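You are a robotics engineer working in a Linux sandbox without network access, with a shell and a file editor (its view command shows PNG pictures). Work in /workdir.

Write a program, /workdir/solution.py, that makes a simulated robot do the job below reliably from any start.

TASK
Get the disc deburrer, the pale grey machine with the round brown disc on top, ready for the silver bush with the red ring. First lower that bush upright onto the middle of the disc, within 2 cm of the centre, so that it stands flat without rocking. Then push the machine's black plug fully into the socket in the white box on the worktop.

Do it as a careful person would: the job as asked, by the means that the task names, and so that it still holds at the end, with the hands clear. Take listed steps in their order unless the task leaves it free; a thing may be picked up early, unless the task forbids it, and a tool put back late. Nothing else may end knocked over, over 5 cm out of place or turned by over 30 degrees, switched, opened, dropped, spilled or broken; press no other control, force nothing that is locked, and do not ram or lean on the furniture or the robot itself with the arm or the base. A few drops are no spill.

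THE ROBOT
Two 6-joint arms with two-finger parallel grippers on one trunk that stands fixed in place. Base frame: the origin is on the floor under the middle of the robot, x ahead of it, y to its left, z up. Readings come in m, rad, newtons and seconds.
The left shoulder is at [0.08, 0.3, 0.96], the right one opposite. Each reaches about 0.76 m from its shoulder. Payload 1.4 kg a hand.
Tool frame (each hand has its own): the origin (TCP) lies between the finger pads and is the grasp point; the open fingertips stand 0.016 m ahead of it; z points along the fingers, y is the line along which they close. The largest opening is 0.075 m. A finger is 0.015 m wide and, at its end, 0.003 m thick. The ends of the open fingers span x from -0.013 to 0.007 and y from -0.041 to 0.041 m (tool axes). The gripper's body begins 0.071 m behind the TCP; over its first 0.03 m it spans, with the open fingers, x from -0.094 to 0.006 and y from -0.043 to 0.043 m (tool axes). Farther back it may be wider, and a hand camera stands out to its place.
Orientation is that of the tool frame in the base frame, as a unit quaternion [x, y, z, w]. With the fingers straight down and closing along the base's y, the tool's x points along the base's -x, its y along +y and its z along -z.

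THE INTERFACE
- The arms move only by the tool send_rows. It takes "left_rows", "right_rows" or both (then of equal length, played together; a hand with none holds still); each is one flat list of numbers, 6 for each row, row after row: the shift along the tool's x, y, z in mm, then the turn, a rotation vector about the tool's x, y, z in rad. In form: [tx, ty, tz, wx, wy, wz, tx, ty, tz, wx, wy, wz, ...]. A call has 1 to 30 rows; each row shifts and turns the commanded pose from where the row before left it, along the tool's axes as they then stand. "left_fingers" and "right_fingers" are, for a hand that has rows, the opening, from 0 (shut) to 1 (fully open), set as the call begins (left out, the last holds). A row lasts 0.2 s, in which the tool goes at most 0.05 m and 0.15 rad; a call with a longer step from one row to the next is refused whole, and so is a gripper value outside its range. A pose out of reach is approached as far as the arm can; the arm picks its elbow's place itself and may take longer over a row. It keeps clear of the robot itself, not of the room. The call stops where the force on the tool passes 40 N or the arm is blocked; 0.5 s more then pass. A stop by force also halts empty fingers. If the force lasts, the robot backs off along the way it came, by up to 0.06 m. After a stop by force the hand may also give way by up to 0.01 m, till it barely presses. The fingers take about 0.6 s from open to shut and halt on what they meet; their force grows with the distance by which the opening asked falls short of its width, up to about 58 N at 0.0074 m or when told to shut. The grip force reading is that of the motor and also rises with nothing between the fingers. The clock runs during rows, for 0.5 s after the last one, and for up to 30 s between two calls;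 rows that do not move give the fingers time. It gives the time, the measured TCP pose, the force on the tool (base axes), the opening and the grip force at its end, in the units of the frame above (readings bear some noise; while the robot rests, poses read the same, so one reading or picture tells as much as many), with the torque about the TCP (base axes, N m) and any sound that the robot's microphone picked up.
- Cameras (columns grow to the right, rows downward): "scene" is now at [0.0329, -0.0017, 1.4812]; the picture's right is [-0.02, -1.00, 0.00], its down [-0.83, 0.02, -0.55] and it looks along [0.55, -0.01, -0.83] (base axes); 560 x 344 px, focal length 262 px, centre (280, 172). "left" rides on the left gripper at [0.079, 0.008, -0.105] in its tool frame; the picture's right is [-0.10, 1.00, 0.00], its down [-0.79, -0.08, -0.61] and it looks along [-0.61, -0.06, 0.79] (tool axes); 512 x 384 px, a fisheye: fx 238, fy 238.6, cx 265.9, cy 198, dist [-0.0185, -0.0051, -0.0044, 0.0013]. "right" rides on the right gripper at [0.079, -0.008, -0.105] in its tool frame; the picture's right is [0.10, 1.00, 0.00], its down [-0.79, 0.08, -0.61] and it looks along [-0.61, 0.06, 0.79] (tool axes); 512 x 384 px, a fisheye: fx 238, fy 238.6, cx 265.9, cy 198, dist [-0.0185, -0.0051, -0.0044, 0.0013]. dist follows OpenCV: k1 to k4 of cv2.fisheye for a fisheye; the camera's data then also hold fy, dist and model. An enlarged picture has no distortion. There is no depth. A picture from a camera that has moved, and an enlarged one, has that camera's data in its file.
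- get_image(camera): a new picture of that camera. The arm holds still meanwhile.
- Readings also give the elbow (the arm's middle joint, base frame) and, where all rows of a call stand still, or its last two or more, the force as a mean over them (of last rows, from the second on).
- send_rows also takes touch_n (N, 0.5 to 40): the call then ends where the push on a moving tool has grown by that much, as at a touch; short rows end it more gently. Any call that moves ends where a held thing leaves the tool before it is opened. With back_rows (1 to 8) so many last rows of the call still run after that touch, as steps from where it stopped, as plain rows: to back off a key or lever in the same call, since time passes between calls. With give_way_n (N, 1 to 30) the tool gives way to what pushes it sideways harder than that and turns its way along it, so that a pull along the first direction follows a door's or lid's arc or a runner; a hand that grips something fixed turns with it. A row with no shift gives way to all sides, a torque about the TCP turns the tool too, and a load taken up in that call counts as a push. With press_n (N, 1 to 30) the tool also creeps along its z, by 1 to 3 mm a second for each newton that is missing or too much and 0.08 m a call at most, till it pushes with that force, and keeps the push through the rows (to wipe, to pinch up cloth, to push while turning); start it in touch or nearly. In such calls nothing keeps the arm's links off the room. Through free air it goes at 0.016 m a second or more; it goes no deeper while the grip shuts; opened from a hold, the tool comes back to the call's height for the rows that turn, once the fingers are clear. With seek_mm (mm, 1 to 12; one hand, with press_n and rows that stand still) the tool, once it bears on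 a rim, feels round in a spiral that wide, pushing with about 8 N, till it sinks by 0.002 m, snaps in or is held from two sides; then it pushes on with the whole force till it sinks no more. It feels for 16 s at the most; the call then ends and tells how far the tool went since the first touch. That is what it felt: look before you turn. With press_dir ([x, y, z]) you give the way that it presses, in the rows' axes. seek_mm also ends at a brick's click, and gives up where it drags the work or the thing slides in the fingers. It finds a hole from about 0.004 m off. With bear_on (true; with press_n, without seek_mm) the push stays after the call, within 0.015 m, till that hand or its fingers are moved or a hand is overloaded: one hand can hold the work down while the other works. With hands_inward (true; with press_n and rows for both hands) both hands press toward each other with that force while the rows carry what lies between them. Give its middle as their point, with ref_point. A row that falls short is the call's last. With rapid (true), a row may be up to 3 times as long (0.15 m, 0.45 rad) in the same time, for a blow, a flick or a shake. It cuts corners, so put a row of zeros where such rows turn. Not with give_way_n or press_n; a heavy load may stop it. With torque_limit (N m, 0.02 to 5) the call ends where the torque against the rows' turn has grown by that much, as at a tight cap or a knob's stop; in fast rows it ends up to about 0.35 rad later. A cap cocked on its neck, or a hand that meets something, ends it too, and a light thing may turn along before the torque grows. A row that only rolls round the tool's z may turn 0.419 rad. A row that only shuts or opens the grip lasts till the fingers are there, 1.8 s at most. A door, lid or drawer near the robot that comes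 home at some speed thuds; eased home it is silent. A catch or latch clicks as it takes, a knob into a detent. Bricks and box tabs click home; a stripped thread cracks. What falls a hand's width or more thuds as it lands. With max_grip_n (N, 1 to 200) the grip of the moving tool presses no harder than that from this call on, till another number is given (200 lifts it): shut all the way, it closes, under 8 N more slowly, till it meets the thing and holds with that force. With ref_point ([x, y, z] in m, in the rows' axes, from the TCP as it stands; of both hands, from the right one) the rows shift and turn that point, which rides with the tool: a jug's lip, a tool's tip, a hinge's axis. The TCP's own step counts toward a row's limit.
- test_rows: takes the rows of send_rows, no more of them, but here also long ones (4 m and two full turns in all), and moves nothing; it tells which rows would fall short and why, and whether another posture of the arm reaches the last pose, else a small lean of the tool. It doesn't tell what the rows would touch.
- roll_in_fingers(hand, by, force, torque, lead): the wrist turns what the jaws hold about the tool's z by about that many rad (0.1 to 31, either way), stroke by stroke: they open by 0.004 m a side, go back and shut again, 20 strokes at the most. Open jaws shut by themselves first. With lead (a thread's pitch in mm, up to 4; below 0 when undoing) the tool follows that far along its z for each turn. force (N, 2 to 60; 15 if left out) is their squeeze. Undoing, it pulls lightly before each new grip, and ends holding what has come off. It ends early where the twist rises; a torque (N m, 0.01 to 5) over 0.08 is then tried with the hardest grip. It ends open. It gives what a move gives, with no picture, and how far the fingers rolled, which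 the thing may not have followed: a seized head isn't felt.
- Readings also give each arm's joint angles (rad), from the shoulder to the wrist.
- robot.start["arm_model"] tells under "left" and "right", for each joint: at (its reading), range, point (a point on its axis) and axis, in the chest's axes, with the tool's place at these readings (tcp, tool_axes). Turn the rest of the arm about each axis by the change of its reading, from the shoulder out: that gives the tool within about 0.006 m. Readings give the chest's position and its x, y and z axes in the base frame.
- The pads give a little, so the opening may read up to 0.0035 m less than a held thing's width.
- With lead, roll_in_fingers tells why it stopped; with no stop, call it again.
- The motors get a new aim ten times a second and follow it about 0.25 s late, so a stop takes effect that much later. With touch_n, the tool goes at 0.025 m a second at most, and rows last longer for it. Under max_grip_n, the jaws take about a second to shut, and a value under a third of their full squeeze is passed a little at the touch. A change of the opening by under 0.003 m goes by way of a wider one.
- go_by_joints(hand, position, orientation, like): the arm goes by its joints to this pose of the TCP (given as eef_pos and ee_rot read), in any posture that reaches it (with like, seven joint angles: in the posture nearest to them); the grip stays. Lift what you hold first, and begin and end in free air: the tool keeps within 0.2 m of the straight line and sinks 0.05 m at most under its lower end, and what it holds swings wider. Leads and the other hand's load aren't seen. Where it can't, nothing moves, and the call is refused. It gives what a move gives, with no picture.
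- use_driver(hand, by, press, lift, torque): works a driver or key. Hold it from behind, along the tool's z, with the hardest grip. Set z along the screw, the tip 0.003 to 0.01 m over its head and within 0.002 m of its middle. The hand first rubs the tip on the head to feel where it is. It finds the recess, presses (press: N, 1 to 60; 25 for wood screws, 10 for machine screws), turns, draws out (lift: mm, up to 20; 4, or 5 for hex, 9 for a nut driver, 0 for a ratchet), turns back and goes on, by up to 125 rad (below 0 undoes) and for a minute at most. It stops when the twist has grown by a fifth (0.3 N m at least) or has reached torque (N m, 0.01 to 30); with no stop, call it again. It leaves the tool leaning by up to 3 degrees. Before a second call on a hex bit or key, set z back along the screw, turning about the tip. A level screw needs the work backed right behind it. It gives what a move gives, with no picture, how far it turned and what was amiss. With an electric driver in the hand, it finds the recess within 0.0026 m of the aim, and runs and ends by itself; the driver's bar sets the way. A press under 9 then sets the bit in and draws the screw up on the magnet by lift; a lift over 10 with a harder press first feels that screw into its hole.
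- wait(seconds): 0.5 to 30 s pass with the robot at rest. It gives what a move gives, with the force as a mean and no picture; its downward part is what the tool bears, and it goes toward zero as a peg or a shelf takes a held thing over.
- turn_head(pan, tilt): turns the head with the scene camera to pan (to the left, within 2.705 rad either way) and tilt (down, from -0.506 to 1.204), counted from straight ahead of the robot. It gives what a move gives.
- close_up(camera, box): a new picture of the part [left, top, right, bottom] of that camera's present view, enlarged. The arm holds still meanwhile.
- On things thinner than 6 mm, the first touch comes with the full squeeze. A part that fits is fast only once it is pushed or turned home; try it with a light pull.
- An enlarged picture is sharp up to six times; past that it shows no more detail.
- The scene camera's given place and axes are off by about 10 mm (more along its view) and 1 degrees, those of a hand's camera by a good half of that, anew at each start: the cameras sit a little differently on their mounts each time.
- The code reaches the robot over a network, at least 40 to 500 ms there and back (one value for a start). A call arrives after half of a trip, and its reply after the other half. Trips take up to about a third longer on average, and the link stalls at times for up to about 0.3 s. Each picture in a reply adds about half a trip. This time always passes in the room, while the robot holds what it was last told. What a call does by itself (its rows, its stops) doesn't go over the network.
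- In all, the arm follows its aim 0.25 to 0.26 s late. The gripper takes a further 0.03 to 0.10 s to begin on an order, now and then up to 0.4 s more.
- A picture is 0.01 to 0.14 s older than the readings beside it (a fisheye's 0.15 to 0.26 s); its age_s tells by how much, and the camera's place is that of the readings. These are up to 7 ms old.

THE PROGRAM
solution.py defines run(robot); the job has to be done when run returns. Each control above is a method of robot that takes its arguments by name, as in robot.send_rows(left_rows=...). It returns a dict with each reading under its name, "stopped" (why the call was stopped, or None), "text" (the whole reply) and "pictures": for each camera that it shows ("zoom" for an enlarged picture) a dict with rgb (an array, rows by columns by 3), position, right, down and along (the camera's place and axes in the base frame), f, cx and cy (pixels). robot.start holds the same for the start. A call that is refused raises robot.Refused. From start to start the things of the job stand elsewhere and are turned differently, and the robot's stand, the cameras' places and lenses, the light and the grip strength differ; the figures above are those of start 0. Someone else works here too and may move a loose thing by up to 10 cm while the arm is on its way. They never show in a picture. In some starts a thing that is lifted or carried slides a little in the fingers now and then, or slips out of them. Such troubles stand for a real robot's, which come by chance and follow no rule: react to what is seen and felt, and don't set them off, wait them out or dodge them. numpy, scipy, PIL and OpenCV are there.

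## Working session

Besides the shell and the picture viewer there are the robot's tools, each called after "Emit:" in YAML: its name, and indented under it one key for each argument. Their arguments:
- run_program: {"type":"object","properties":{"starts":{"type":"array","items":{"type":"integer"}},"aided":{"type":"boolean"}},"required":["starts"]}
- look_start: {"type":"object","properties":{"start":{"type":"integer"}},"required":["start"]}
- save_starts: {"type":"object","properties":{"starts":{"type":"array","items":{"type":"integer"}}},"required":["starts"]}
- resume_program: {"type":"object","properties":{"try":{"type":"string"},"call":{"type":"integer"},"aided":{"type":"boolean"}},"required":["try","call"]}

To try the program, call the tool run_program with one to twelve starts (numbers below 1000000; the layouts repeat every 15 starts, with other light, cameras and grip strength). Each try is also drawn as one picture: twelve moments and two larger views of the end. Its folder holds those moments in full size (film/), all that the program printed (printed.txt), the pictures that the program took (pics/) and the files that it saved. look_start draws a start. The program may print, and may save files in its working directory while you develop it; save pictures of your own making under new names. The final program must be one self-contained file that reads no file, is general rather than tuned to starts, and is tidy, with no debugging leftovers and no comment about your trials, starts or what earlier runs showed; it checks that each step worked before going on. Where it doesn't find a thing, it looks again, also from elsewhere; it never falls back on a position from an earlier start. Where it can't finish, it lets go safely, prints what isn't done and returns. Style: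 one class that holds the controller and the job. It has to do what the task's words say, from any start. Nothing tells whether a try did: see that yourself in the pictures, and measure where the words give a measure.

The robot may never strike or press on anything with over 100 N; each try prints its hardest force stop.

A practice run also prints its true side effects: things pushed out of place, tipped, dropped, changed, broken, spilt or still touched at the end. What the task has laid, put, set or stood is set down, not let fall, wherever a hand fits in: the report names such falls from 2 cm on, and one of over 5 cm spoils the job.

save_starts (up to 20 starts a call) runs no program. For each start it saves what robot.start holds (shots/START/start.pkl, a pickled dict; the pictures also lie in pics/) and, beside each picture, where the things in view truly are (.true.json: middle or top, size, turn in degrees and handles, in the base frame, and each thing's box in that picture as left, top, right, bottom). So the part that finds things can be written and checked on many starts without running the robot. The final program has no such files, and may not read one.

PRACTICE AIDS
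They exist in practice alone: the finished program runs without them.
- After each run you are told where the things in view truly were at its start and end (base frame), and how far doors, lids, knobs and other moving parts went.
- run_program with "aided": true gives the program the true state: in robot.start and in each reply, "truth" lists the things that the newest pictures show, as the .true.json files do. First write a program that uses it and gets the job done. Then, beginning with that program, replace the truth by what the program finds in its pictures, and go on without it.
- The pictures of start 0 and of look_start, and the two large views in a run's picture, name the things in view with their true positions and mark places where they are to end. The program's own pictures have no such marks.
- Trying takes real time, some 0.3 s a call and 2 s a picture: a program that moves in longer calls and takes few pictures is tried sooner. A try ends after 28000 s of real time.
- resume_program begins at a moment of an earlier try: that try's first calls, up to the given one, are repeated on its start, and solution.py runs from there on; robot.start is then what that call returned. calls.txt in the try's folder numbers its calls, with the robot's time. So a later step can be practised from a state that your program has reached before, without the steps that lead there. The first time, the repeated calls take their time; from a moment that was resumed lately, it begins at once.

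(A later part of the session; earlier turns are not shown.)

Emit:
run_program:
  starts: [0,1,2,3,4,5,6,7,9,12,13,14]
  aided: true

```text
start 0: the program ran to its end; ended at 142 s after 82 calls; force stops 0; side effects: none; picture: runs/089_start0/film.png
truly, at the start (base frame, m): red-ringed short bush middle [0.512, 0.123, 0.899], turned 118.0 degrees; abrasive disc middle [0.597, 0.0, 0.961], turned to 0.0 degrees (shut 0.0, open 360.0); disc deburrer plug middle [0.632, -0.117, 0.891], turned -1.0 degrees; socket middle [0.557, -0.147, 0.898], turned 90.0 degrees; reject bin middle [0.64, 0.26, 0.915], turned 90.0 degrees; disc deburrer cord middle [0.642, -0.142, 0.889]; suction head middle [0.595, -0.53, 0.89], turned 90.0 degrees; vent button middle [0.595, -0.53, 0.922], slid to -0.0 (shut 0.0, open 0.003); machined bush middle [0.8, -0.142, 0.902], turned 90.0 degrees; finished part carrier middle [0.8, -0.11, 0.876], turned 90.0 degrees
truly, at the end (base frame, m): red-ringed short bush middle [0.599, -0.001, 0.995], turned 164.0 degrees; abrasive disc middle [0.597, 0.0, 0.961], turned to 0.0 degrees (shut 0.0, open 360.0); disc deburrer plug middle [0.632, -0.117, 0.891], turned -1.0 degrees; socket middle [0.557, -0.147, 0.898], turned 90.0 degrees; reject bin middle [0.642, 0.264, 0.915], turned 89.0 degrees; disc deburrer cord middle [0.642, -0.142, 0.889]; suction head middle [0.595, -0.53, 0.89], turned 90.0 degrees; vent button middle [0.595, -0.53, 0.922], slid to -0.0 (shut 0.0, open 0.003); machined bush middle [0.8, -0.142, 0.902], turned 90.0 degrees; finished part carrier middle [0.8, -0.11, 0.876], turned 90.0 degrees
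truly, parts that move: abrasive disc turns from 0 (shut) to 360 (open) degrees: 0 at the start, 0 to 0 on the way, 0 at the end; vent button slides from 0 (shut) to 3 (open) mm: -0 at the start, -0 to -0 on the way, -0 at the end; parts scale tare button slides from 0 (shut) to 2 (open) mm: -0 at the start, -0 to -0 on the way, -0 at the end
stands

start 1: the program ran to its end; ended at 184 s after 86 calls; force stops 0; side effects: none; picture: runs/089_start1/film.png
truly, at the start (base frame, m): red-ringed short bush middle [0.561, 0.149, 0.899], turned 23.0 degrees; abrasive disc middle [0.647, 0.0, 0.961], turned to 0.0 degrees (shut 0.0, open 360.0); disc deburrer plug middle [0.68, -0.16, 0.891], turned -9.0 degrees; socket middle [0.607, -0.147, 0.898], turned 90.0 degrees; reject bin middle [0.69, 0.26, 0.915], turned 90.0 degrees; disc deburrer cord middle [0.689, -0.145, 0.889]; suction head middle [0.645, -0.53, 0.89], turned 90.0 degrees; vent button middle [0.645, -0.53, 0.922], slid to -0.0 (shut 0.0, open 0.003)
truly, at the end (base frame, m): red-ringed short bush middle [0.646, 0.001, 0.995], turned 8.0 degrees; abrasive disc middle [0.647, 0.0, 0.961], turned to 2.1 degrees (shut 0.0, open 360.0); disc deburrer plug middle [0.68, -0.16, 0.891], turned -9.0 degrees; socket middle [0.607, -0.147, 0.898], turned 90.0 degrees; reject bin middle [0.69, 0.26, 0.915], turned 90.0 degrees; disc deburrer cord middle [0.689, -0.145, 0.889]; suction head middle [0.645, -0.53, 0.89], turned 90.0 degrees; vent button middle [0.645, -0.53, 0.922], slid to -0.0 (shut 0.0, open 0.003)
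truly, parts that move: abrasive disc turns from 0 (shut) to 360 (open) degrees: 0 at the start, 0 to 2.1 on the way, 2.1 at the end; vent button slides from 0 (shut) to 3 (open) mm: -0 at the start, -0 to -0 on the way, -0 at the end; parts scale tare button slides from 0 (shut) to 2 (open) mm: -0 at the start, -0 to -0 on the way, -0 at the end
stands

start 2: the program ran to its end; ended at 126 s after 85 calls; force stops 0; side effects: none; picture: runs/089_start2/film.png
truly, at the start (base frame, m): red-ringed short bush middle [0.558, 0.12, 0.899], turned -127.0 degrees; abrasive disc middle [0.597, 0.0, 0.961], turned to 0.0 degrees (shut 0.0, open 360.0); disc deburrer plug middle [0.666, -0.14, 0.891], turned 35.0 degrees; socket middle [0.557, -0.147, 0.898], turned 90.0 degrees; reject bin middle [0.64, 0.26, 0.915], turned 90.0 degrees; suction head middle [0.595, -0.53, 0.89], turned 90.0 degrees; vent button middle [0.595, -0.53, 0.922], slid to -0.0 (shut 0.0, open 0.003); disc deburrer cord middle [0.667, -0.144, 0.888]; machined bush middle [0.8, -0.142, 0.902], turned 90.0 degrees; finished part carrier middle [0.8, -0.11, 0.876], turned 90.0 degrees
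truly, at the end (base frame, m): red-ringed short bush middle [0.593, 0.002, 0.995], turned -86.0 degrees; abrasive disc middle [0.597, 0.0, 0.961], turned to 0.0 degrees (shut 0.0, open 360.0); disc deburrer plug middle [0.666, -0.14, 0.891], turned 35.0 degrees; socket middle [0.557, -0.147, 0.898], turned 90.0 degrees; reject bin middle [0.64, 0.266, 0.915], turned 87.0 degrees; suction head middle [0.595, -0.53, 0.89], turned 90.0 degrees; vent button middle [0.595, -0.53, 0.922], slid to -0.0 (shut 0.0, open 0.003); disc deburrer cord middle [0.667, -0.144, 0.888]; machined bush middle [0.8, -0.142, 0.902], turned 90.0 degrees; finished part carrier middle [0.8, -0.11, 0.876], turned 90.0 degrees
truly, parts that move: abrasive disc turns from 0 (shut) to 360 (open) degrees: 0 at the start, 0 to 0 on the way, 0 at the end; vent button slides from 0 (shut) to 3 (open) mm: -0 at the start, -0 to -0 on the way, -0 at the end; parts scale tare button slides from 0 (shut) to 2 (open) mm: -0 at the start, -0 to -0 on the way, -0 at the end
stands

start 3: the program ran to its end; ended at 317 s after 165 calls; force stops 0; side effects: bush tipped; bush on the floor; bush was dropped, not set down; picture: runs/089_start3/film.png
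truly, at the start (base frame, m): red-ringed short bush middle [0.515, 0.207, 0.899], turned -164.0 degrees; abrasive disc middle [0.597, 0.05, 0.961], turned to 0.0 degrees (shut 0.0, open 360.0); disc deburrer plug middle [0.651, -0.085, 0.891], turned 25.0 degrees; socket middle [0.557, -0.097, 0.898], turned 90.0 degrees; reject bin middle [0.64, 0.31, 0.915], turned 90.0 degrees; suction head middle [0.595, -0.48, 0.89], turned 90.0 degrees; vent button middle [0.595, -0.48, 0.922], slid to -0.0 (shut 0.0, open 0.003); disc deburrer cord middle [0.653, -0.094, 0.887]; black nest plate middle [0.499, -0.687, 0.8], turned 90.0 degrees
truly, at the end (base frame, m): red-ringed short bush middle [0.285, 0.214, 0.018], turned 78.0 degrees; abrasive disc middle [0.597, 0.05, 0.961], turned to 0.0 degrees (shut 0.0, open 360.0); disc deburrer plug middle [0.651, -0.085, 0.891], turned 25.0 degrees; socket middle [0.557, -0.097, 0.898], turned 90.0 degrees; suction head middle [0.595, -0.48, 0.89], turned 90.0 degrees; vent button middle [0.595, -0.48, 0.922], slid to -0.0 (shut 0.0, open 0.003); disc deburrer cord middle [0.653, -0.094, 0.887]; reject bin middle [0.643, 0.316, 0.915], turned 89.0 degrees; black nest plate middle [0.499, -0.687, 0.8], turned 90.0 degrees
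truly, parts that move: abrasive disc turns from 0 (shut) to 360 (open) degrees: 0 at the start, 0 to 0 on the way, 0 at the end; vent button slides from 0 (shut) to 3 (open) mm: -0 at the start, -0 to -0 on the way, -0 at the end
What the left hand held has slipped out.
the bush is not to be seen

start 4: the program ran to its end; ended at 336 s after 172 calls; force stops 0; side effects: none; picture: runs/089_start4/film.png
truly, at the start (base frame, m): red-ringed short bush middle [0.515, 0.197, 0.899], turned 65.0 degrees; abrasive disc middle [0.597, 0.05, 0.961], turned to 0.0 degrees (shut 0.0, open 360.0); disc deburrer plug middle [0.646, -0.088, 0.891], turned 89.0 degrees; socket middle [0.557, -0.097, 0.898], turned 90.0 degrees; reject bin middle [0.64, 0.31, 0.915], turned 90.0 degrees; suction head middle [0.595, -0.48, 0.89], turned 90.0 degrees; vent button middle [0.595, -0.48, 0.922], slid to -0.0 (shut 0.0, open 0.003); disc deburrer cord middle [0.66, -0.081, 0.886]; black nest plate middle [0.499, -0.687, 0.8], turned 90.0 degrees
truly, at the end (base frame, m): red-ringed short bush middle [0.594, 0.05, 0.995], turned 134.0 degrees; abrasive disc middle [0.597, 0.05, 0.961], turned to -0.0 degrees (shut 0.0, open 360.0); disc deburrer plug middle [0.646, -0.088, 0.891], turned 89.0 degrees; socket middle [0.557, -0.097, 0.898], turned 90.0 degrees; suction head middle [0.595, -0.48, 0.89], turned 90.0 degrees; vent button middle [0.595, -0.48, 0.922], slid to -0.0 (shut 0.0, open 0.003); reject bin middle [0.642, 0.312, 0.915], turned 90.0 degrees; disc deburrer cord middle [0.66, -0.081, 0.886]; black nest plate middle [0.499, -0.687, 0.8], turned 90.0 degrees
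truly, parts that move: abrasive disc turns from 0 (shut) to 360 (open) degrees: 0 at the start, 0 to 0 on the way, -0 at the end; vent button slides from 0 (shut) to 3 (open) mm: -0 at the start, -0 to -0 on the way, -0 at the end; parts scale tare button slides from 0 (shut) to 2 (open) mm: -0 at the start, -0 to -0 on the way, -0 at the end
What the left hand held has slipped out.
stands

start 5: the program ran to its end; ended at 179 s after 82 calls; force stops 0; side effects: none; picture: runs/089_start5/film.png
truly, at the start (base frame, m): red-ringed short bush middle [0.561, 0.119, 0.899], turned -80.0 degrees; abrasive disc middle [0.647, 0.0, 0.961], turned to 0.0 degrees (shut 0.0, open 360.0); disc deburrer plug middle [0.688, -0.166, 0.891], turned -129.0 degrees; socket middle [0.607, -0.147, 0.898], turned 90.0 degrees; reject bin middle [0.69, 0.26, 0.915], turned 90.0 degrees; disc deburrer cord middle [0.665, -0.113, 0.901]; suction head middle [0.645, -0.53, 0.89], turned 90.0 degrees; vent button middle [0.645, -0.53, 0.922], slid to -0.0 (shut 0.0, open 0.003)
truly, at the end (base frame, m): red-ringed short bush middle [0.643, 0.001, 0.995], turned -57.0 degrees; abrasive disc middle [0.647, 0.0, 0.961], turned to 0.3 degrees (shut 0.0, open 360.0); disc deburrer plug middle [0.688, -0.166, 0.891], turned -129.0 degrees; socket middle [0.607, -0.147, 0.898], turned 90.0 degrees; reject bin middle [0.69, 0.26, 0.915], turned 90.0 degrees; disc deburrer cord middle [0.665, -0.113, 0.901]; suction head middle [0.645, -0.53, 0.89], turned 90.0 degrees; vent button middle [0.645, -0.53, 0.922], slid to -0.0 (shut 0.0, open 0.003)
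truly, parts that move: abrasive disc turns from 0 (shut) to 360 (open) degrees: 0 at the start, 0 to 0.3 on the way, 0.3 at the end; vent button slides from 0 (shut) to 3 (open) mm: -0 at the start, -0 to -0 on the way, -0 at the end; parts scale tare button slides from 0 (shut) to 2 (open) mm: -0 at the start, -0 to -0 on the way, -0 at the end
stands

start 6: the program ran to its end; ended at 376 s after 164 calls; force stops 0; side effects: bush tipped; picture: runs/089_start6/film.png
truly, at the start (base frame, m): red-ringed short bush middle [0.577, 0.139, 0.899], turned 96.0 degrees; abrasive disc middle [0.597, 0.0, 0.961], turned to 0.0 degrees (shut 0.0, open 360.0); disc deburrer plug middle [0.652, -0.14, 0.891], turned 154.0 degrees; socket middle [0.557, -0.147, 0.898], turned 90.0 degrees; reject bin middle [0.64, 0.26, 0.915], turned 90.0 degrees; suction head middle [0.595, -0.53, 0.89], turned 90.0 degrees; vent button middle [0.595, -0.53, 0.922], slid to -0.0 (shut 0.0, open 0.003); disc deburrer cord middle [0.656, -0.115, 0.887]; machined bush middle [0.8, -0.142, 0.902], turned 90.0 degrees; finished part carrier middle [0.8, -0.11, 0.876], turned 90.0 degrees
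truly, at the end (base frame, m): red-ringed short bush middle [0.083, 0.184, 0.063], turned 97.0 degrees; abrasive disc middle [0.597, 0.0, 0.961], turned to 0.0 degrees (shut 0.0, open 360.0); disc deburrer plug middle [0.652, -0.14, 0.891], turned 154.0 degrees; socket middle [0.557, -0.147, 0.898], turned 90.0 degrees; suction head middle [0.595, -0.53, 0.89], turned 90.0 degrees; vent button middle [0.595, -0.53, 0.922], slid to -0.0 (shut 0.0, open 0.003); disc deburrer cord middle [0.656, -0.115, 0.887]; reject bin middle [0.639, 0.27, 0.915], turned 86.0 degrees; machined bush middle [0.8, -0.142, 0.902], turned 90.0 degrees; finished part carrier middle [0.8, -0.11, 0.876], turned 90.0 degrees
truly, parts that move: abrasive disc turns from 0 (shut) to 360 (open) degrees: 0 at the start, 0 to 0 on the way, 0 at the end; vent button slides from 0 (shut) to 3 (open) mm: -0 at the start, -0 to -0 on the way, -0 at the end
the bush is not to be seen

start 7: the program ran to its end; ended at 438 s after 230 calls; force stops 0; side effects: none; picture: runs/089_start7/film.png
truly, at the start (base frame, m): red-ringed short bush middle [0.556, 0.136, 0.899], turned 160.0 degrees; abrasive disc middle [0.597, 0.0, 0.961], turned to 0.0 degrees (shut 0.0, open 360.0); disc deburrer plug middle [0.629, -0.163, 0.891], turned 12.0 degrees; socket middle [0.557, -0.147, 0.898], turned 90.0 degrees; reject bin middle [0.64, 0.26, 0.915], turned 90.0 degrees; suction head middle [0.595, -0.53, 0.89], turned 90.0 degrees; vent button middle [0.595, -0.53, 0.922], slid to -0.0 (shut 0.0, open 0.003); machined bush middle [0.8, -0.142, 0.902], turned 90.0 degrees; finished part carrier middle [0.8, -0.11, 0.876], turned 90.0 degrees
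truly, at the end (base frame, m): red-ringed short bush middle [0.77, 0.141, 0.917], turned 53.0 degrees; abrasive disc middle [0.597, 0.0, 0.961], turned to 0.0 degrees (shut 0.0, open 360.0); disc deburrer plug middle [0.629, -0.163, 0.891], turned 12.0 degrees; socket middle [0.557, -0.147, 0.898], turned 90.0 degrees; disc deburrer cord middle [0.645, -0.154, 0.886]; suction head middle [0.595, -0.53, 0.89], turned 90.0 degrees; vent button middle [0.595, -0.53, 0.922], slid to -0.0 (shut 0.0, open 0.003); reject bin middle [0.64, 0.263, 0.915], turned 88.0 degrees; machined bush middle [0.8, -0.142, 0.902], turned 90.0 degrees; finished part carrier middle [0.8, -0.11, 0.876], turned 90.0 degrees
truly, parts that move: abrasive disc turns from 0 (shut) to 360 (open) degrees: 0 at the start, 0 to 0 on the way, 0 at the end; vent button slides from 0 (shut) to 3 (open) mm: -0 at the start, -0 to -0 on the way, -0 at the end; parts scale tare button slides from 0 (shut) to 2 (open) mm: -0 at the start, -0 to -0 on the way, -0 at the end
What the left hand held has slipped out.
What the left hand held has slipped out.
the bush is not to be seen

start 9: the program ran to its end; ended at 136 s after 81 calls; force stops 0; side effects: none; picture: runs/089_start9/film.png
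truly, at the start (base frame, m): red-ringed short bush middle [0.541, 0.029, 0.899], turned 176.0 degrees; abrasive disc middle [0.597, -0.1, 0.961], turned to 0.0 degrees (shut 0.0, open 360.0); disc deburrer plug middle [0.66, -0.245, 0.891], turned -27.0 degrees; socket middle [0.557, -0.247, 0.898], turned 90.0 degrees; disc deburrer cord middle [0.649, -0.238, 0.887]; reject bin middle [0.64, 0.16, 0.915], turned 90.0 degrees; suction head middle [0.595, -0.63, 0.89], turned 90.0 degrees; vent button middle [0.595, -0.63, 0.922], slid to -0.0 (shut 0.0, open 0.003); machined bush middle [0.8, -0.242, 0.902], turned 90.0 degrees; finished part carrier middle [0.8, -0.21, 0.876], turned 90.0 degrees
truly, at the end (base frame, m): red-ringed short bush middle [0.596, -0.1, 0.995], turned 171.0 degrees; abrasive disc middle [0.597, -0.1, 0.961], turned to -0.0 degrees (shut 0.0, open 360.0); disc deburrer plug middle [0.66, -0.245, 0.891], turned -27.0 degrees; socket middle [0.557, -0.247, 0.898], turned 90.0 degrees; disc deburrer cord middle [0.649, -0.238, 0.887]; reject bin middle [0.64, 0.16, 0.915], turned 90.0 degrees; suction head middle [0.595, -0.63, 0.89], turned 90.0 degrees; vent button middle [0.595, -0.63, 0.922], slid to -0.0 (shut 0.0, open 0.003); machined bush middle [0.8, -0.242, 0.902], turned 90.0 degrees; finished part carrier middle [0.8, -0.21, 0.876], turned 90.0 degrees
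truly, parts that move: abrasive disc turns from 0 (shut) to 360 (open) degrees: 0 at the start, 0 to 0 on the way, -0 at the end; vent button slides from 0 (shut) to 3 (open) mm: -0 at the start, -0 to -0 on the way, -0 at the end; parts scale tare button slides from 0 (shut) to 2 (open) mm: -0 at the start, -0 to -0 on the way, -0 at the end
stands

start 12: the program ran to its end; ended at 164 s after 91 calls; force stops 0; side effects: none; picture: runs/089_start12/film.png
truly, at the start (base frame, m): red-ringed short bush middle [0.524, 0.12, 0.899], turned -163.0 degrees; abrasive disc middle [0.597, 0.0, 0.961], turned to 0.0 degrees (shut 0.0, open 360.0); disc deburrer plug middle [0.671, -0.136, 0.891], turned 96.0 degrees; socket middle [0.557, -0.147, 0.898], turned 90.0 degrees; reject bin middle [0.64, 0.26, 0.915], turned 90.0 degrees; suction head middle [0.595, -0.53, 0.89], turned 90.0 degrees; vent button middle [0.595, -0.53, 0.922], slid to -0.0 (shut 0.0, open 0.003); machined bush middle [0.8, -0.142, 0.902], turned 90.0 degrees; finished part carrier middle [0.8, -0.11, 0.876], turned 90.0 degrees
truly, at the end (base frame, m): red-ringed short bush middle [0.591, 0.002, 0.995], turned -110.0 degrees; abrasive disc middle [0.597, 0.0, 0.961], turned to 0.0 degrees (shut 0.0, open 360.0); disc deburrer plug middle [0.671, -0.136, 0.891], turned 96.0 degrees; socket middle [0.557, -0.147, 0.898], turned 90.0 degrees; reject bin middle [0.64, 0.26, 0.915], turned 90.0 degrees; suction head middle [0.595, -0.53, 0.89], turned 90.0 degrees; vent button middle [0.595, -0.53, 0.922], slid to -0.0 (shut 0.0, open 0.003); disc deburrer cord middle [0.682, -0.124, 0.888]; machined bush middle [0.8, -0.142, 0.902], turned 90.0 degrees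; finished part carrier middle [0.8, -0.11, 0.876], turned 90.0 degrees
truly, parts that move: abrasive disc turns from 0 (shut) to 360 (open) degrees: 0 at the start, 0 to 0 on the way, 0 at the end; vent button slides from 0 (shut) to 3 (open) mm: -0 at the start, -0 to -0 on the way, -0 at the end; parts scale tare button slides from 0 (shut) to 2 (open) mm: -0 at the start, -0 to -0 on the way, -0 at the end
stands

start 13: the program ran to its end; ended at 359 s after 191 calls; force stops 0; side effects: none; picture: runs/089_start13/film.png
truly, at the start (base frame, m): red-ringed short bush middle [0.568, 0.098, 0.899], turned 152.0 degrees; abrasive disc middle [0.647, -0.05, 0.961], turned to 0.0 degrees (shut 0.0, open 360.0); disc deburrer plug middle [0.713, -0.201, 0.891], turned 3.0 degrees; socket middle [0.607, -0.197, 0.898], turned 90.0 degrees; reject bin middle [0.69, 0.21, 0.915], turned 90.0 degrees; suction head middle [0.645, -0.58, 0.89], turned 90.0 degrees; vent button middle [0.645, -0.58, 0.922], slid to -0.0 (shut 0.0, open 0.003)
truly, at the end (base frame, m): red-ringed short bush middle [0.643, -0.048, 0.995], turned 111.0 degrees; abrasive disc middle [0.647, -0.05, 0.961], turned to 0.0 degrees (shut 0.0, open 360.0); disc deburrer plug middle [0.713, -0.201, 0.891], turned 3.0 degrees; socket middle [0.607, -0.197, 0.898], turned 90.0 degrees; reject bin middle [0.69, 0.21, 0.915], turned 90.0 degrees; disc deburrer cord middle [0.709, -0.199, 0.887]; suction head middle [0.645, -0.58, 0.89], turned 90.0 degrees; vent button middle [0.645, -0.58, 0.922], slid to -0.0 (shut 0.0, open 0.003)
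truly, parts that move: abrasive disc turns from 0 (shut) to 360 (open) degrees: 0 at the start, 0 to 0 on the way, 0 at the end; vent button slides from 0 (shut) to 3 (open) mm: -0 at the start, -0 to -0 on the way, -0 at the end; parts scale tare button slides from 0 (shut) to 2 (open) mm: -0 at the start, -0 to -0 on the way, -0 at the end
What the left hand held has slipped out.
stands

start 14: the program ran to its end; ended at 433 s after 249 calls; force stops 0; side effects: bush is still touched; picture: runs/089_start14/film.png
truly, at the start (base frame, m): red-ringed short bush middle [0.5, 0.163, 0.899], turned 71.0 degrees; abrasive disc middle [0.547, 0.0, 0.961], turned to 0.0 degrees (shut 0.0, open 360.0); disc deburrer plug middle [0.594, -0.179, 0.891], turned -77.0 degrees; socket middle [0.507, -0.147, 0.898], turned 90.0 degrees; disc deburrer cord middle [0.583, -0.143, 0.89]; suction head middle [0.545, -0.53, 0.89], turned 90.0 degrees; vent button middle [0.545, -0.53, 0.922], slid to -0.0 (shut 0.0, open 0.003); reject bin middle [0.59, 0.26, 0.915], turned 90.0 degrees; machined bush middle [0.75, -0.142, 0.902], turned 90.0 degrees; finished part carrier middle [0.75, -0.11, 0.876], turned 90.0 degrees; square cover plate middle [0.826, -0.31, 0.871], turned 86.0 degrees; square cover plate middle [0.828, -0.415, 0.871], turned 91.0 degrees; black nest plate middle [0.449, -0.737, 0.8], turned 90.0 degrees; machined bush middle [0.818, -0.142, 0.902], turned 90.0 degrees
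truly, at the end (base frame, m): red-ringed short bush middle [0.549, -0.006, 1.015], turned 121.0 degrees; abrasive disc middle [0.547, 0.0, 0.961], turned to 0.5 degrees (shut 0.0, open 360.0); disc deburrer plug middle [0.594, -0.179, 0.891], turned -77.0 degrees; socket middle [0.507, -0.147, 0.898], turned 90.0 degrees; disc deburrer cord middle [0.583, -0.143, 0.89]; suction head middle [0.545, -0.53, 0.89], turned 90.0 degrees; vent button middle [0.545, -0.53, 0.922], slid to -0.0 (shut 0.0, open 0.003); finished part carrier middle [0.75, -0.11, 0.876], turned 90.0 degrees; machined bush middle [0.75, -0.142, 0.902], turned 90.0 degrees; reject bin middle [0.59, 0.264, 0.915], turned 88.0 degrees; machined bush middle [0.818, -0.077, 0.902], turned 90.0 degrees; parts scale middle [0.82, 0.09, 0.879], turned 90.0 degrees; machined bush middle [0.818, -0.142, 0.902], turned 90.0 degrees; lid middle [0.83, 0.27, 0.933], turned 90.0 degrees; square cover plate middle [0.826, -0.31, 0.871], turned 86.0 degrees; square cover plate middle [0.828, -0.415, 0.871], turned 91.0 degrees
truly, parts that move: abrasive disc turns from 0 (shut) to 360 (open) degrees: 0 at the start, -0.1 to 0.6 on the way, 0.5 at the end; vent button slides from 0 (shut) to 3 (open) mm: -0 at the start, -0 to -0 on the way, -0 at the end; parts scale tare button slides from 0 (shut) to 2 (open) mm: -0 at the start, -0 to -0 on the way, -0 at the end
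What the left hand held has slipped out.
What the left hand held has slipped out.
dev time cap
```

```bash
cd /workdir; for s in 3 6 7 14 4 13; do echo "== $s"; grep '^\*' runs/089_start$s/lines.txt | sed 's/np.float64//g; s/np.int64//g; s/\([0-9]\.[0-9][0-9][0-9][0-9]\)[0-9]*/\1/g; s/: the commanded.*//; s/; the commanded.*//' | awk '/STAGED/{f=1} f' | cut -c1-130; done; for s in 0 1 2 5 9 12; do echo "== $s"; grep '^\*' runs/089_start$s/lines.txt | awk '/STAGED/{f=1} f' | grep "from head\|plan" | cut -c1-130; done
```

```text
== 3
* 38  64.2 STAGED 1
* 42  68.8 bush from head [-17.1 152.8 -80.5] TRUE [ -2. 130.  18.] yaw -139.0 tilt 90
* 42  68.8 plan righting 2.9 [(-42.3200), (10), (40), (-15)]
* 42  68.8 plan turning 0.79 [(-46.3200), (6), (25), (0)]
* 62 113.1 turning 0.0338 TRUE [ -1. 131.  17.] yaw -134.0 tilt 90
* 66 122.2 drawn in 0.0338 TRUE [-24. 141.  18.] yaw -89.0 tilt 88
* 66 122.2 failed 0.0338 TRUE [-24. 141.  18.] yaw -89.0 tilt 88
* 74 142.6 bush from head [-51.1 141.2 -80.4] TRUE [-24. 141.  17.] yaw -89.0 tilt 90
* 74 142.6 plan righting 0.27 [(0.1811), (0), (30), (0)]
* 74 142.6 plan turning 0.67 [(0.1811), (0), (30), (0)]
* 96 188.4 arc 25 0.0257 TRUE [-35. 141.  26.] yaw -97.0 tilt 69
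*100 193.3 arc 45 0.0257 TRUE [-48. 141.  30.] yaw -102.0 tilt 57
*102 196.1 arc 62 0.0257 TRUE [-63. 142.  32.] yaw -105.0 tilt 50
*104 198.7 arc 76 0.0257 TRUE [-72. 142.  33.] yaw -106.0 tilt 45
*107 202.8 arc 88 0.0257 TRUE [-84. 140.  33.] yaw -108.0 tilt 42
*107 202.8 failed 0.0257 TRUE [-84. 140.  33.] yaw -108.0 tilt 42
*113 212.0 bush from head [-91.7 141.3 -80.7] TRUE [-66. 141.  18.] yaw -87.0 tilt 90
*113 212.0 plan righting 0.26 [(1.6155), (0), (20), (0)]
*113 212.0 plan turning 0.73 [(1.6155), (0), (25), (0)]
*132 256.4 SEND left False stopped in row 3 (left hand): the held thing left the tool
*134 259.9 arc 25 0.0257 TRUE [-76. 141.  25.] yaw -94.0 tilt 73
*138 264.9 arc 45 0.0257 TRUE [-88. 140.  30.] yaw -101.0 tilt 56
*140 268.0 arc 62 0.0257 TRUE [-101.  140.   33.] yaw -105.0 tilt 46
*142 271.0 arc 76 0.0257 TRUE [-111.  140.   30.] yaw -107.0 tilt 37
*144 274.1 arc 88 0.0257 TRUE [-118.  139.   26.] yaw -110.0 tilt 29
*144 274.1 failed 0.0257 TRUE [-118.  139.   26.] yaw -110.0 tilt 29
*145 275.8 SEND left True None ['heard: thud']
*165 308.9 GAVE UP the bush is not to be seen
== 6
* 39  72.1 STAGED 1
* 43  77.3 bush from head [-42.1 147.8 -79.7] TRUE [-31. 122.  18.] yaw 14.0 tilt 90
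* 43  77.3 plan righting 13.81 [(84.3809), (-20), (0), (-10)]
* 43  77.3 plan turning 0.85 [(-69.6190), (6), (35), (0)]
* 64 129.6 turning 0.034 TRUE [-31. 122.  18.] yaw 19.0 tilt 90
* 68 141.2 drawn in 0.034 TRUE [-33. 140.  18.] yaw 61.0 tilt 89
* 68 141.2 failed 0.034 TRUE [-33. 140.  18.] yaw 61.0 tilt 89
* 74 156.6 bush from head [-67.2 140.5 -80.3] TRUE [-34. 139.  18.] yaw 81.0 tilt 90
* 74 156.6 plan righting 0.5 [(-8.5096), (0), (35), (0)]
* 74 156.6 plan turning 0.78 [(-8.5096), (0), (25), (0)]
* 80 180.8 failed 0.0401 TRUE [-38. 179.  18.] yaw -61.0 tilt 90
* 87 199.9 bush from head [-68.4 161.6 -79.9] TRUE [-38. 179.  18.] yaw -61.0 tilt 90
* 87 199.9 plan righting 41.81 [(50.8800), (20), (45), (15)]
* 87 199.9 plan turning 0.89 [(30.8800), (0), (40), (0)]
*104 242.5 turning 0.034 TRUE [-39. 182.  17.] yaw -58.0 tilt 90
*107 250.4 drawn in 0.034 TRUE [-29. 136.  17.] yaw -87.0 tilt 90
*107 250.4 failed 0.034 TRUE [-29. 136.  17.] yaw -87.0 tilt 90
*113 264.3 bush from head [-63.2 131.9 -79.7] TRUE [-29. 136.  17.] yaw -87.0 tilt 90
*113 264.3 plan righting 0.8 [(3.3627), (0), (30), (-5)]
*113 264.3 plan turning 1.01 [(-8.6372), (-12), (45), (0)]
*133 313.4 arc 25 0.0256 TRUE [-39. 136.  27.] yaw -66.0 tilt 68
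*137 319.1 arc 45 0.0256 TRUE [-53. 134.  34.] yaw -56.0 tilt 53
*139 322.4 arc 62 0.0256 TRUE [-65. 134.  35.] yaw -50.0 tilt 44
*141 325.6 arc 76 0.0256 TRUE [-77. 134.  34.] yaw -49.0 tilt 38
*143 328.5 arc 88 0.0256 TRUE [-86. 133.  33.] yaw -47.0 tilt 35
*143 328.5 failed 0.0256 TRUE [-86. 133.  33.] yaw -47.0 tilt 35
*144 330.9 SEND left True None ['heard: thud, thud']
*164 366.6 GAVE UP the bush is not to be seen
== 7
* 37  61.5 STAGED -1
* 41  68.6 bush from head [-26.8 110.9 -79.7] TRUE [-51. 125.  18.] yaw 61.0 tilt 90
* 41  68.6 plan righting 0.21 [(332.0983), (0), (50), (0)]
* 41  68.6 plan turning 1.0 [(326.0983), (-6), (55), (0)]
* 56  95.5 turning 0.0248 TRUE [-51. 124.  17.] yaw 63.0 tilt 90
* 59 101.4 drawn in 0.0248 TRUE [-34. 141.  17.] yaw 88.0 tilt 90
* 59 101.4 failed 0.0248 TRUE [-34. 141.  17.] yaw 88.0 tilt 90
* 65 111.7 bush from head [ -5.7 145.3 -80.4] TRUE [-33. 146.  18.] yaw 88.0 tilt 90
* 65 111.7 plan righting 0.24 [(358.2100), (0), (50), (0)]
* 65 111.7 plan turning 0.71 [(358.2100), (0), (30), (0)]
* 83 141.7 arc 25 0.0257 TRUE [-21. 147.  31.] yaw 82.0 tilt 77
* 87 146.3 arc 45 0.0257 TRUE [ -7. 147.  34.] yaw 74.0 tilt 60
* 89 149.2 arc 62 0.0257 TRUE [  6. 145.  37.] yaw 71.0 tilt 52
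* 91 152.1 arc 76 0.0257 TRUE [ 17. 147.  34.] yaw 70.0 tilt 48
* 92 153.7 arc 88 0.0257 TRUE [ 30. 145.  31.] yaw 72.0 tilt 53
* 92 153.7 failed 0.0257 TRUE [ 30. 145.  31.] yaw 72.0 tilt 53
* 99 172.8 bush from head [ 46.  146.5 -80. ] TRUE [ 19. 147.  18.] yaw 89.0 tilt 90
* 99 172.8 plan righting 0.22 [(359.0718), (0), (50), (0)]
* 99 172.8 plan turning 0.74 [(359.0718), (0), (40), (0)]
*114 200.0 SEND left False stopped in row 3 (left hand): the held thing left the tool
*115 202.4 arc 25 0.0257 TRUE [ 30. 147.  37.] yaw 88.0 tilt 85
*118 206.9 arc 45 0.0257 TRUE [ 46. 148.  45.] yaw 86.0 tilt 82
*120 209.9 arc 62 0.0257 TRUE [ 62. 147.  49.] yaw 87.0 tilt 82
*122 212.6 arc 76 0.0257 TRUE [ 76. 145.  49.] yaw 87.0 tilt 83
*124 216.1 arc 88 0.0257 TRUE [ 86. 146.  45.] yaw 86.0 tilt 81
*124 216.1 failed 0.0257 TRUE [ 86. 146.  45.] yaw 86.0 tilt 81
*131 234.6 bush from head [101.8 146.1 -79.8] TRUE [ 75. 146.  18.] yaw 90.0 tilt 90
*131 234.6 plan righting 0.2 [(359.7094), (0), (50), (0)]
*131 234.6 plan turning 0.86 [(359.7094), (0), (50), (0)]
*150 275.6 arc 25 0.0257 TRUE [ 89. 146.  36.] yaw 87.0 tilt 85
*155 281.8 arc 45 0.0257 TRUE [104. 146.  45.] yaw 89.0 tilt 89
*157 286.4 arc 62 0.0257 TRUE [119. 145.  53.] yaw 89.0 tilt 89
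*159 290.5 arc 76 0.0257 TRUE [131. 145.  49.] yaw 89.0 tilt 90
*161 293.7 arc 88 0.0257 TRUE [142. 145.  52.] yaw 91.0 tilt 92
*161 293.7 failed 0.0257 TRUE [142. 145.  52.] yaw 91.0 tilt 92
*168 310.1 bush from head [160.6 148.2 -79.9] TRUE [134. 146.  18.] yaw 91.0 tilt 90
*168 310.1 plan righting 0.78 [(1.6523), (0), (55), (0)]
*168 310.1 plan turning 4.89 [(-4.3476), (-6), (50), (0)]
*187 354.0 SEND left False stopped in row 3 (left hand): the held thing left the tool
*191 362.2 arc 25 0.0257 TRUE [141. 142.  36.] yaw 73.0 tilt 50
*197 370.6 arc 45 0.0257 TRUE [151. 142.  44.] yaw 67.0 tilt 31
*201 377.1 arc 62 0.0257 TRUE [155. 143.  46.] yaw 60.0 tilt 13
*205 383.4 arc 76 0.0257 TRUE [166. 142.  47.] yaw 56.0 tilt 3
*208 388.8 arc 88 0.0257 TRUE [175. 143.  48.] yaw 53.0 tilt 5
*208 388.8 failed 0.0257 TRUE [175. 143.  48.] yaw 53.0 tilt 5
*230 430.6 GAVE UP the bush is not to be seen
== 14
* 37  58.7 STAGED -1
* 42  67.2 bush from head [-49.3 116.4 -80.4] TRUE [-66. 138.  18.] yaw -151.0 tilt 90
* 42  67.2 plan righting 0.24 [(298.7992), (0), (50), (0)]
* 42  67.2 plan turning 0.58 [(298.7992), (0), (30), (0)]
* 55  93.2 turning 0.0342 TRUE [-67. 137.  17.] yaw -150.0 tilt 90
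* 58 101.4 drawn in 0.0342 TRUE [-35. 136.  18.] yaw -90.0 tilt 92
* 58 101.4 failed 0.0342 TRUE [-35. 136.  18.] yaw -90.0 tilt 92
* 64 117.3 bush from head [ -1.8 147.9 -79.7] TRUE [-33. 144.  17.] yaw -90.0 tilt 90
* 64 117.3 plan righting 0.2 [(0.2352), (0), (50), (0)]
* 64 117.3 plan turning 0.54 [(0.2352), (0), (25), (0)]
* 78 141.3 arc 25 0.0256 TRUE [-26. 142.  27.] yaw -84.0 tilt 66
* 81 144.5 arc 45 0.0256 TRUE [-15. 141.  32.] yaw -82.0 tilt 47
* 85 148.9 arc 62 0.0256 TRUE [ -2. 141.  33.] yaw -80.0 tilt 25
* 89 153.4 arc 76 0.0256 TRUE [  7. 141.  31.] yaw -79.0 tilt 11
* 93 158.0 arc 88 0.0256 TRUE [ 12. 141.  30.] yaw -79.0 tilt 1
* 93 158.0 failed 0.0256 TRUE [ 12. 141.  30.] yaw -79.0 tilt 1
*101 176.7 bush from head [ 14.1 145.9 -97.4] TRUE [ 10. 142.  30.] yaw -79.0 tilt 4
*101 176.7 plan bush 0.45 [0.025, -5.0, 45.0, 0.0]
*119 205.2 bush width 33.8 TRUE [ 10. 142.  30.] yaw -79.0 tilt 4
*120 208.8 SEND left False stopped in row 13 (left hand): the held thing left the tool
*120 208.8 failed 0.0 TRUE [  7. 115.  17.] yaw 98.0 tilt 90
*126 217.4 bush from head [-18.5 113.9 -80.5] TRUE [  7. 115.  17.] yaw 98.0 tilt 90
*126 217.4 plan righting 1.22 [(10.0613), (0), (25), (-15)]
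*126 217.4 plan turning 3.01 [(-13.9386), (-24), (50), (-10)]
*146 255.8 turning 0.0248 TRUE [  5. 116.  17.] yaw 102.0 tilt 90
*150 262.4 drawn in 0.0248 TRUE [-30. 137.  17.] yaw 87.0 tilt 90
*150 262.4 failed 0.0248 TRUE [-30. 137.  17.] yaw 87.0 tilt 90
*158 281.6 bush from head [-56.8 137.9 -80.6] TRUE [-30. 132.  18.] yaw 87.0 tilt 90
*158 281.6 plan righting 0.32 [(-3.2001), (0), (25), (-5)]
*158 281.6 plan turning 0.66 [(-9.2001), (-6), (40), (0)]
*177 320.9 arc 25 0.0256 TRUE [-41. 134.  28.] yaw 101.0 tilt 65
*181 324.7 arc 45 0.0256 TRUE [-51. 135.  32.] yaw 107.0 tilt 46
*183 327.1 arc 62 0.0256 TRUE [-65. 136.  33.] yaw 111.0 tilt 37
*185 329.3 arc 76 0.0256 TRUE [-75. 137.  34.] yaw 112.0 tilt 31
*189 333.5 arc 88 0.0256 TRUE [-82. 137.  33.] yaw 114.0 tilt 21
*189 333.5 failed 0.0256 TRUE [-82. 137.  33.] yaw 114.0 tilt 21
*195 341.6 bush from head [-94.4 142.  -97.5] TRUE [-96. 138.  29.] yaw 116.0 tilt 0
*195 341.6 plan bush 0.31 [0.025, 0.0, 50.0, 0.0]
*211 366.0 bush width 33.8 TRUE [-96. 140.  29.] yaw 116.0 tilt 0
*215 372.8 SEND left False stopped in row 1 (left hand): the held thing left the tool
*217 375.8 drawn in 0.0 TRUE [-40. 128.  29.] yaw 119.0 tilt 0
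*217 375.8 failed 0.0 TRUE [-40. 128.  29.] yaw 119.0 tilt 0
*223 385.3 bush from head [-42.6 132.4 -97.8] TRUE [-46. 128.  29.] yaw 108.0 tilt 0
*223 385.3 plan bush 0.45 [0.025, -40.0, 50.0, 0.0]
*239 409.0 bush width 33.8 TRUE [-45. 130.  29.] yaw 109.0 tilt 0
*242 413.6 in hand [ 2.4 -1.1 -1.  -2.7 -3.3 -0.1] 0.0338 TRUE [-40. 128. 148.] yaw 112.0 tilt 4
*248 423.8 in hand [-3.1  4.8 -5.1 -2.1 -5.5  0.1] 0.0248 TRUE [ -5.  -6. 126.] yaw 122.0 tilt 5
*249 432.8 GAVE UP dev time cap
== 4
* 35  64.0 STAGED -1
* 40  74.4 bush from head [-39.4 155.1 -80.3] TRUE [-62. 138.  18.] yaw 128.0 tilt 90
* 40  74.4 plan righting 1.2 [(28.3103), (-10), (55), (-10)]
* 40  74.4 plan turning 1.62 [(8.3103), (-30), (30), (0)]
* 57 106.3 arc 25 0.0256 TRUE [-52. 139.  28.] yaw 135.0 tilt 65
* 61 111.1 arc 45 0.0256 TRUE [-45. 147.  32.] yaw 144.0 tilt 47
* 62 112.7 arc 62 0.0256 TRUE [-36. 156.  36.] yaw 147.0 tilt 43
* 63 114.3 arc 76 0.0256 TRUE [-27. 165.  36.] yaw 150.0 tilt 40
* 65 117.2 arc 88 0.0256 TRUE [-17. 171.  33.] yaw 152.0 tilt 37
* 65 117.2 failed 0.0256 TRUE [-17. 171.  33.] yaw 152.0 tilt 37
* 72 137.5 bush from head [ -9.2 179.1 -80.3] TRUE [-32. 160.  18.] yaw 129.0 tilt 90
* 72 137.5 plan righting 0.96 [(39.9642), (0), (30), (-10)]
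* 72 137.5 plan turning 0.95 [(45.9642), (6), (40), (0)]
* 91 179.5 turning 0.0343 TRUE [-32. 159.  17.] yaw 135.0 tilt 90
* 94 188.1 drawn in 0.0343 TRUE [-29. 138.  17.] yaw 85.0 tilt 90
* 94 188.1 failed 0.0343 TRUE [-29. 138.  17.] yaw 85.0 tilt 90
*100 200.8 bush from head [  0.  129.7 -80.5] TRUE [-30. 132.  18.] yaw 86.0 tilt 90
*100 200.8 plan righting 0.27 [(356.5202), (0), (55), (0)]
*100 200.8 plan turning 1.0 [(344.5202), (-12), (50), (0)]
*115 229.2 SEND left False stopped in row 3 (left hand): the held thing left the tool
*116 231.4 arc 25 0.0256 TRUE [-22. 128.  28.] yaw 91.0 tilt 66
*119 235.3 arc 45 0.0256 TRUE [-10. 128.  32.] yaw 93.0 tilt 46
*120 237.1 arc 62 0.0256 TRUE [  3. 126.  34.] yaw 94.0 tilt 40
*121 238.7 arc 76 0.0256 TRUE [ 15. 125.  34.] yaw 94.0 tilt 36
*125 244.0 arc 88 0.0256 TRUE [ 30. 125.  33.] yaw 95.0 tilt 33
*125 244.0 failed 0.0256 TRUE [ 30. 125.  33.] yaw 95.0 tilt 33
*133 263.5 bush from head [ 60.3 122.6 -98. ] TRUE [ 57. 121.  29.] yaw 134.0 tilt 0
*133 263.5 plan bush 1.65 [0.05, -25.0, 60.0, 0.0]
*146 289.7 bush width 25.0 TRUE [ 57. 122.  29.] yaw 134.0 tilt 0
*149 295.6 in hand [ 0.9  0.3  0.5 -0.4  0.  -0.2] 0.025 TRUE [ 64. 120. 160.] yaw 134.0 tilt 2
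*155 303.4 in hand [-1.8  0.7 -1.1  3.5  5.5 -0. ] 0.025 TRUE [ -1.  -3. 153.] yaw 134.0 tilt 1
*162 317.4 low TRUE [ -3.   0. 132.] yaw 134.0 tilt 5
*166 323.6 down [-2.2  0.6  0.6  0.4  0.9 -0.2] TRUE [ -5.   1. 126.] yaw 134.0 tilt 4
*172 332.8 bush from head [-1.  -0.2 -1. ] TRUE [ -3.   0. 125.] yaw 134.0 tilt 0
== 13
* 37  63.4 STAGED -1
* 41  72.5 bush from head [  3.4 141.6 -79.2] TRUE [ 37. 153.  18.] yaw 108.0 tilt 90
* 41  72.5 plan righting 4.11 [(7.2753), (-10), (55), (5)]
* 41  72.5 plan turning 1.1 [(5.2753), (-12), (50), (0)]
* 65 119.0 turning 0.0342 TRUE [ 36. 151.  17.] yaw 95.0 tilt 90
* 69 126.9 drawn in 0.0342 TRUE [-25. 140.  17.] yaw 86.0 tilt 90
* 69 126.9 failed 0.0342 TRUE [-25. 140.  17.] yaw 86.0 tilt 90
* 75 138.9 bush from head [-58.4 139.2 -79.8] TRUE [-25. 140.  17.] yaw 86.0 tilt 90
* 75 138.9 plan righting 0.68 [(-3.5337), (0), (45), (0)]
* 75 138.9 plan turning 0.85 [(-9.5337), (-6), (35), (0)]
* 87 169.7 failed 0.0401 TRUE [-25. 140.  17.] yaw 86.0 tilt 90
* 94 187.3 bush from head [-58.5 139.3 -79.7] TRUE [-25. 140.  17.] yaw 86.0 tilt 90
* 94 187.3 plan righting 1.31 [(-3.5662), (0), (45), (0)]
* 94 187.3 plan turning 0.83 [(-9.5662), (-6), (35), (0)]
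*122 240.1 arc 25 0.0257 TRUE [-34. 143.  25.] yaw 105.0 tilt 72
*126 244.7 arc 45 0.0257 TRUE [-45. 144.  31.] yaw 118.0 tilt 54
*130 249.7 arc 62 0.0257 TRUE [-54. 145.  33.] yaw 126.0 tilt 37
*134 254.9 arc 76 0.0257 TRUE [-61. 145.  33.] yaw 130.0 tilt 26
*138 260.8 arc 88 0.0257 TRUE [-68. 145.  32.] yaw 132.0 tilt 15
*138 260.8 failed 0.0257 TRUE [-68. 145.  32.] yaw 132.0 tilt 15
*144 269.5 bush from head [-84.  142.7 -97. ] TRUE [-82. 146.  29.] yaw 134.0 tilt 0
*144 269.5 plan bush 0.44 [0.025, 0.0, 65.0, 0.0]
*160 298.6 bush width 34.0 TRUE [-82. 146.  29.] yaw 134.0 tilt 0
*165 308.2 drawn in 0.0338 TRUE [-27. 137.  47.] yaw 135.0 tilt 0
*168 312.8 in hand [-3.1 -0.2 -9.5  0.1  3.   0.1] 0.0338 TRUE [-22. 135. 147.] yaw 136.0 tilt 2
*174 324.2 in hand [ 1.  -1.3 -4.8 -0.8 -1.2  0. ] 0.0338 TRUE [ -1.  -4. 173.] yaw 111.0 tilt 1
*180 336.6 low TRUE [  0.  -3. 132.] yaw 110.0 tilt 0
*185 344.4 down [-4.   3.2  0.5  0.8  1.5  0.4] TRUE [ -3.   1. 125.] yaw 111.0 tilt 2
*191 355.2 bush from head [-2.9  1.4 -0.5] TRUE [ -4.   2. 125.] yaw 111.0 tilt 0
== 0
* 41  68.9 bush from head [-18.1 144.1 -97.9] TRUE [-18. 143.  29.] yaw 164.0 tilt 0
* 41  68.9 plan bush 0.56 [0.025, -5.0, 60.0, 0.0]
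* 82 138.5 bush from head [ 3.2 -1.2 -0.7] TRUE [  2.  -1. 125.] yaw 164.0 tilt 0
== 1
* 41  82.4 bush from head [  7.2 146.3 -97.7] TRUE [  1. 143.  30.] yaw 33.0 tilt 3
* 41  82.4 plan bush 1.18 [0.025, 0.0, 55.0, 0.0]
* 86 179.3 bush from head [-0.2  0.8  0.3] TRUE [ -1.   1. 125.] yaw 8.0 tilt 0
== 2
* 42  61.5 bush from head [ -3.8 130.  -96.8] TRUE [ -3. 132.  29.] yaw -86.0 tilt 0
* 42  61.5 plan bush 1.05 [0.025, -20.0, 55.0, 0.0]
* 85 124.1 bush from head [-2.4  2.2 -0.6] TRUE [ -4.   2. 125.] yaw -86.0 tilt 0
== 5
* 41  82.2 bush from head [ -4.1 170.1 -96.5] TRUE [ -5. 169.  30.] yaw 3.0 tilt 3
* 41  82.2 plan bush 1.98 [0.05, 30.0, 60.0, 0.0]
* 82 174.5 bush from head [-2.4  0.7 -0.2] TRUE [ -4.   1. 125.] yaw -57.0 tilt 0
== 9
* 41  64.5 bush from head [ -3.7 155.4 -96.6] TRUE [ -3. 156.  29.] yaw -152.0 tilt 0
* 41  64.5 plan bush 1.84 [0.05, 5.0, 65.0, 0.0]
* 81 133.1 bush from head [ 0.3 -0.1 -0.2] TRUE [ -1.   0. 125.] yaw 171.0 tilt 0
== 12
* 45  82.5 bush from head [  4.7 141.4 -98.2] TRUE [  0. 140.  29.] yaw -110.0 tilt 0
* 45  82.5 plan bush 0.71 [0.025, -5.0, 55.0, 0.0]
* 91 160.3 bush from head [-4.5  2.5 -0.4] TRUE [ -6.   2. 125.] yaw -110.0 tilt 0
```

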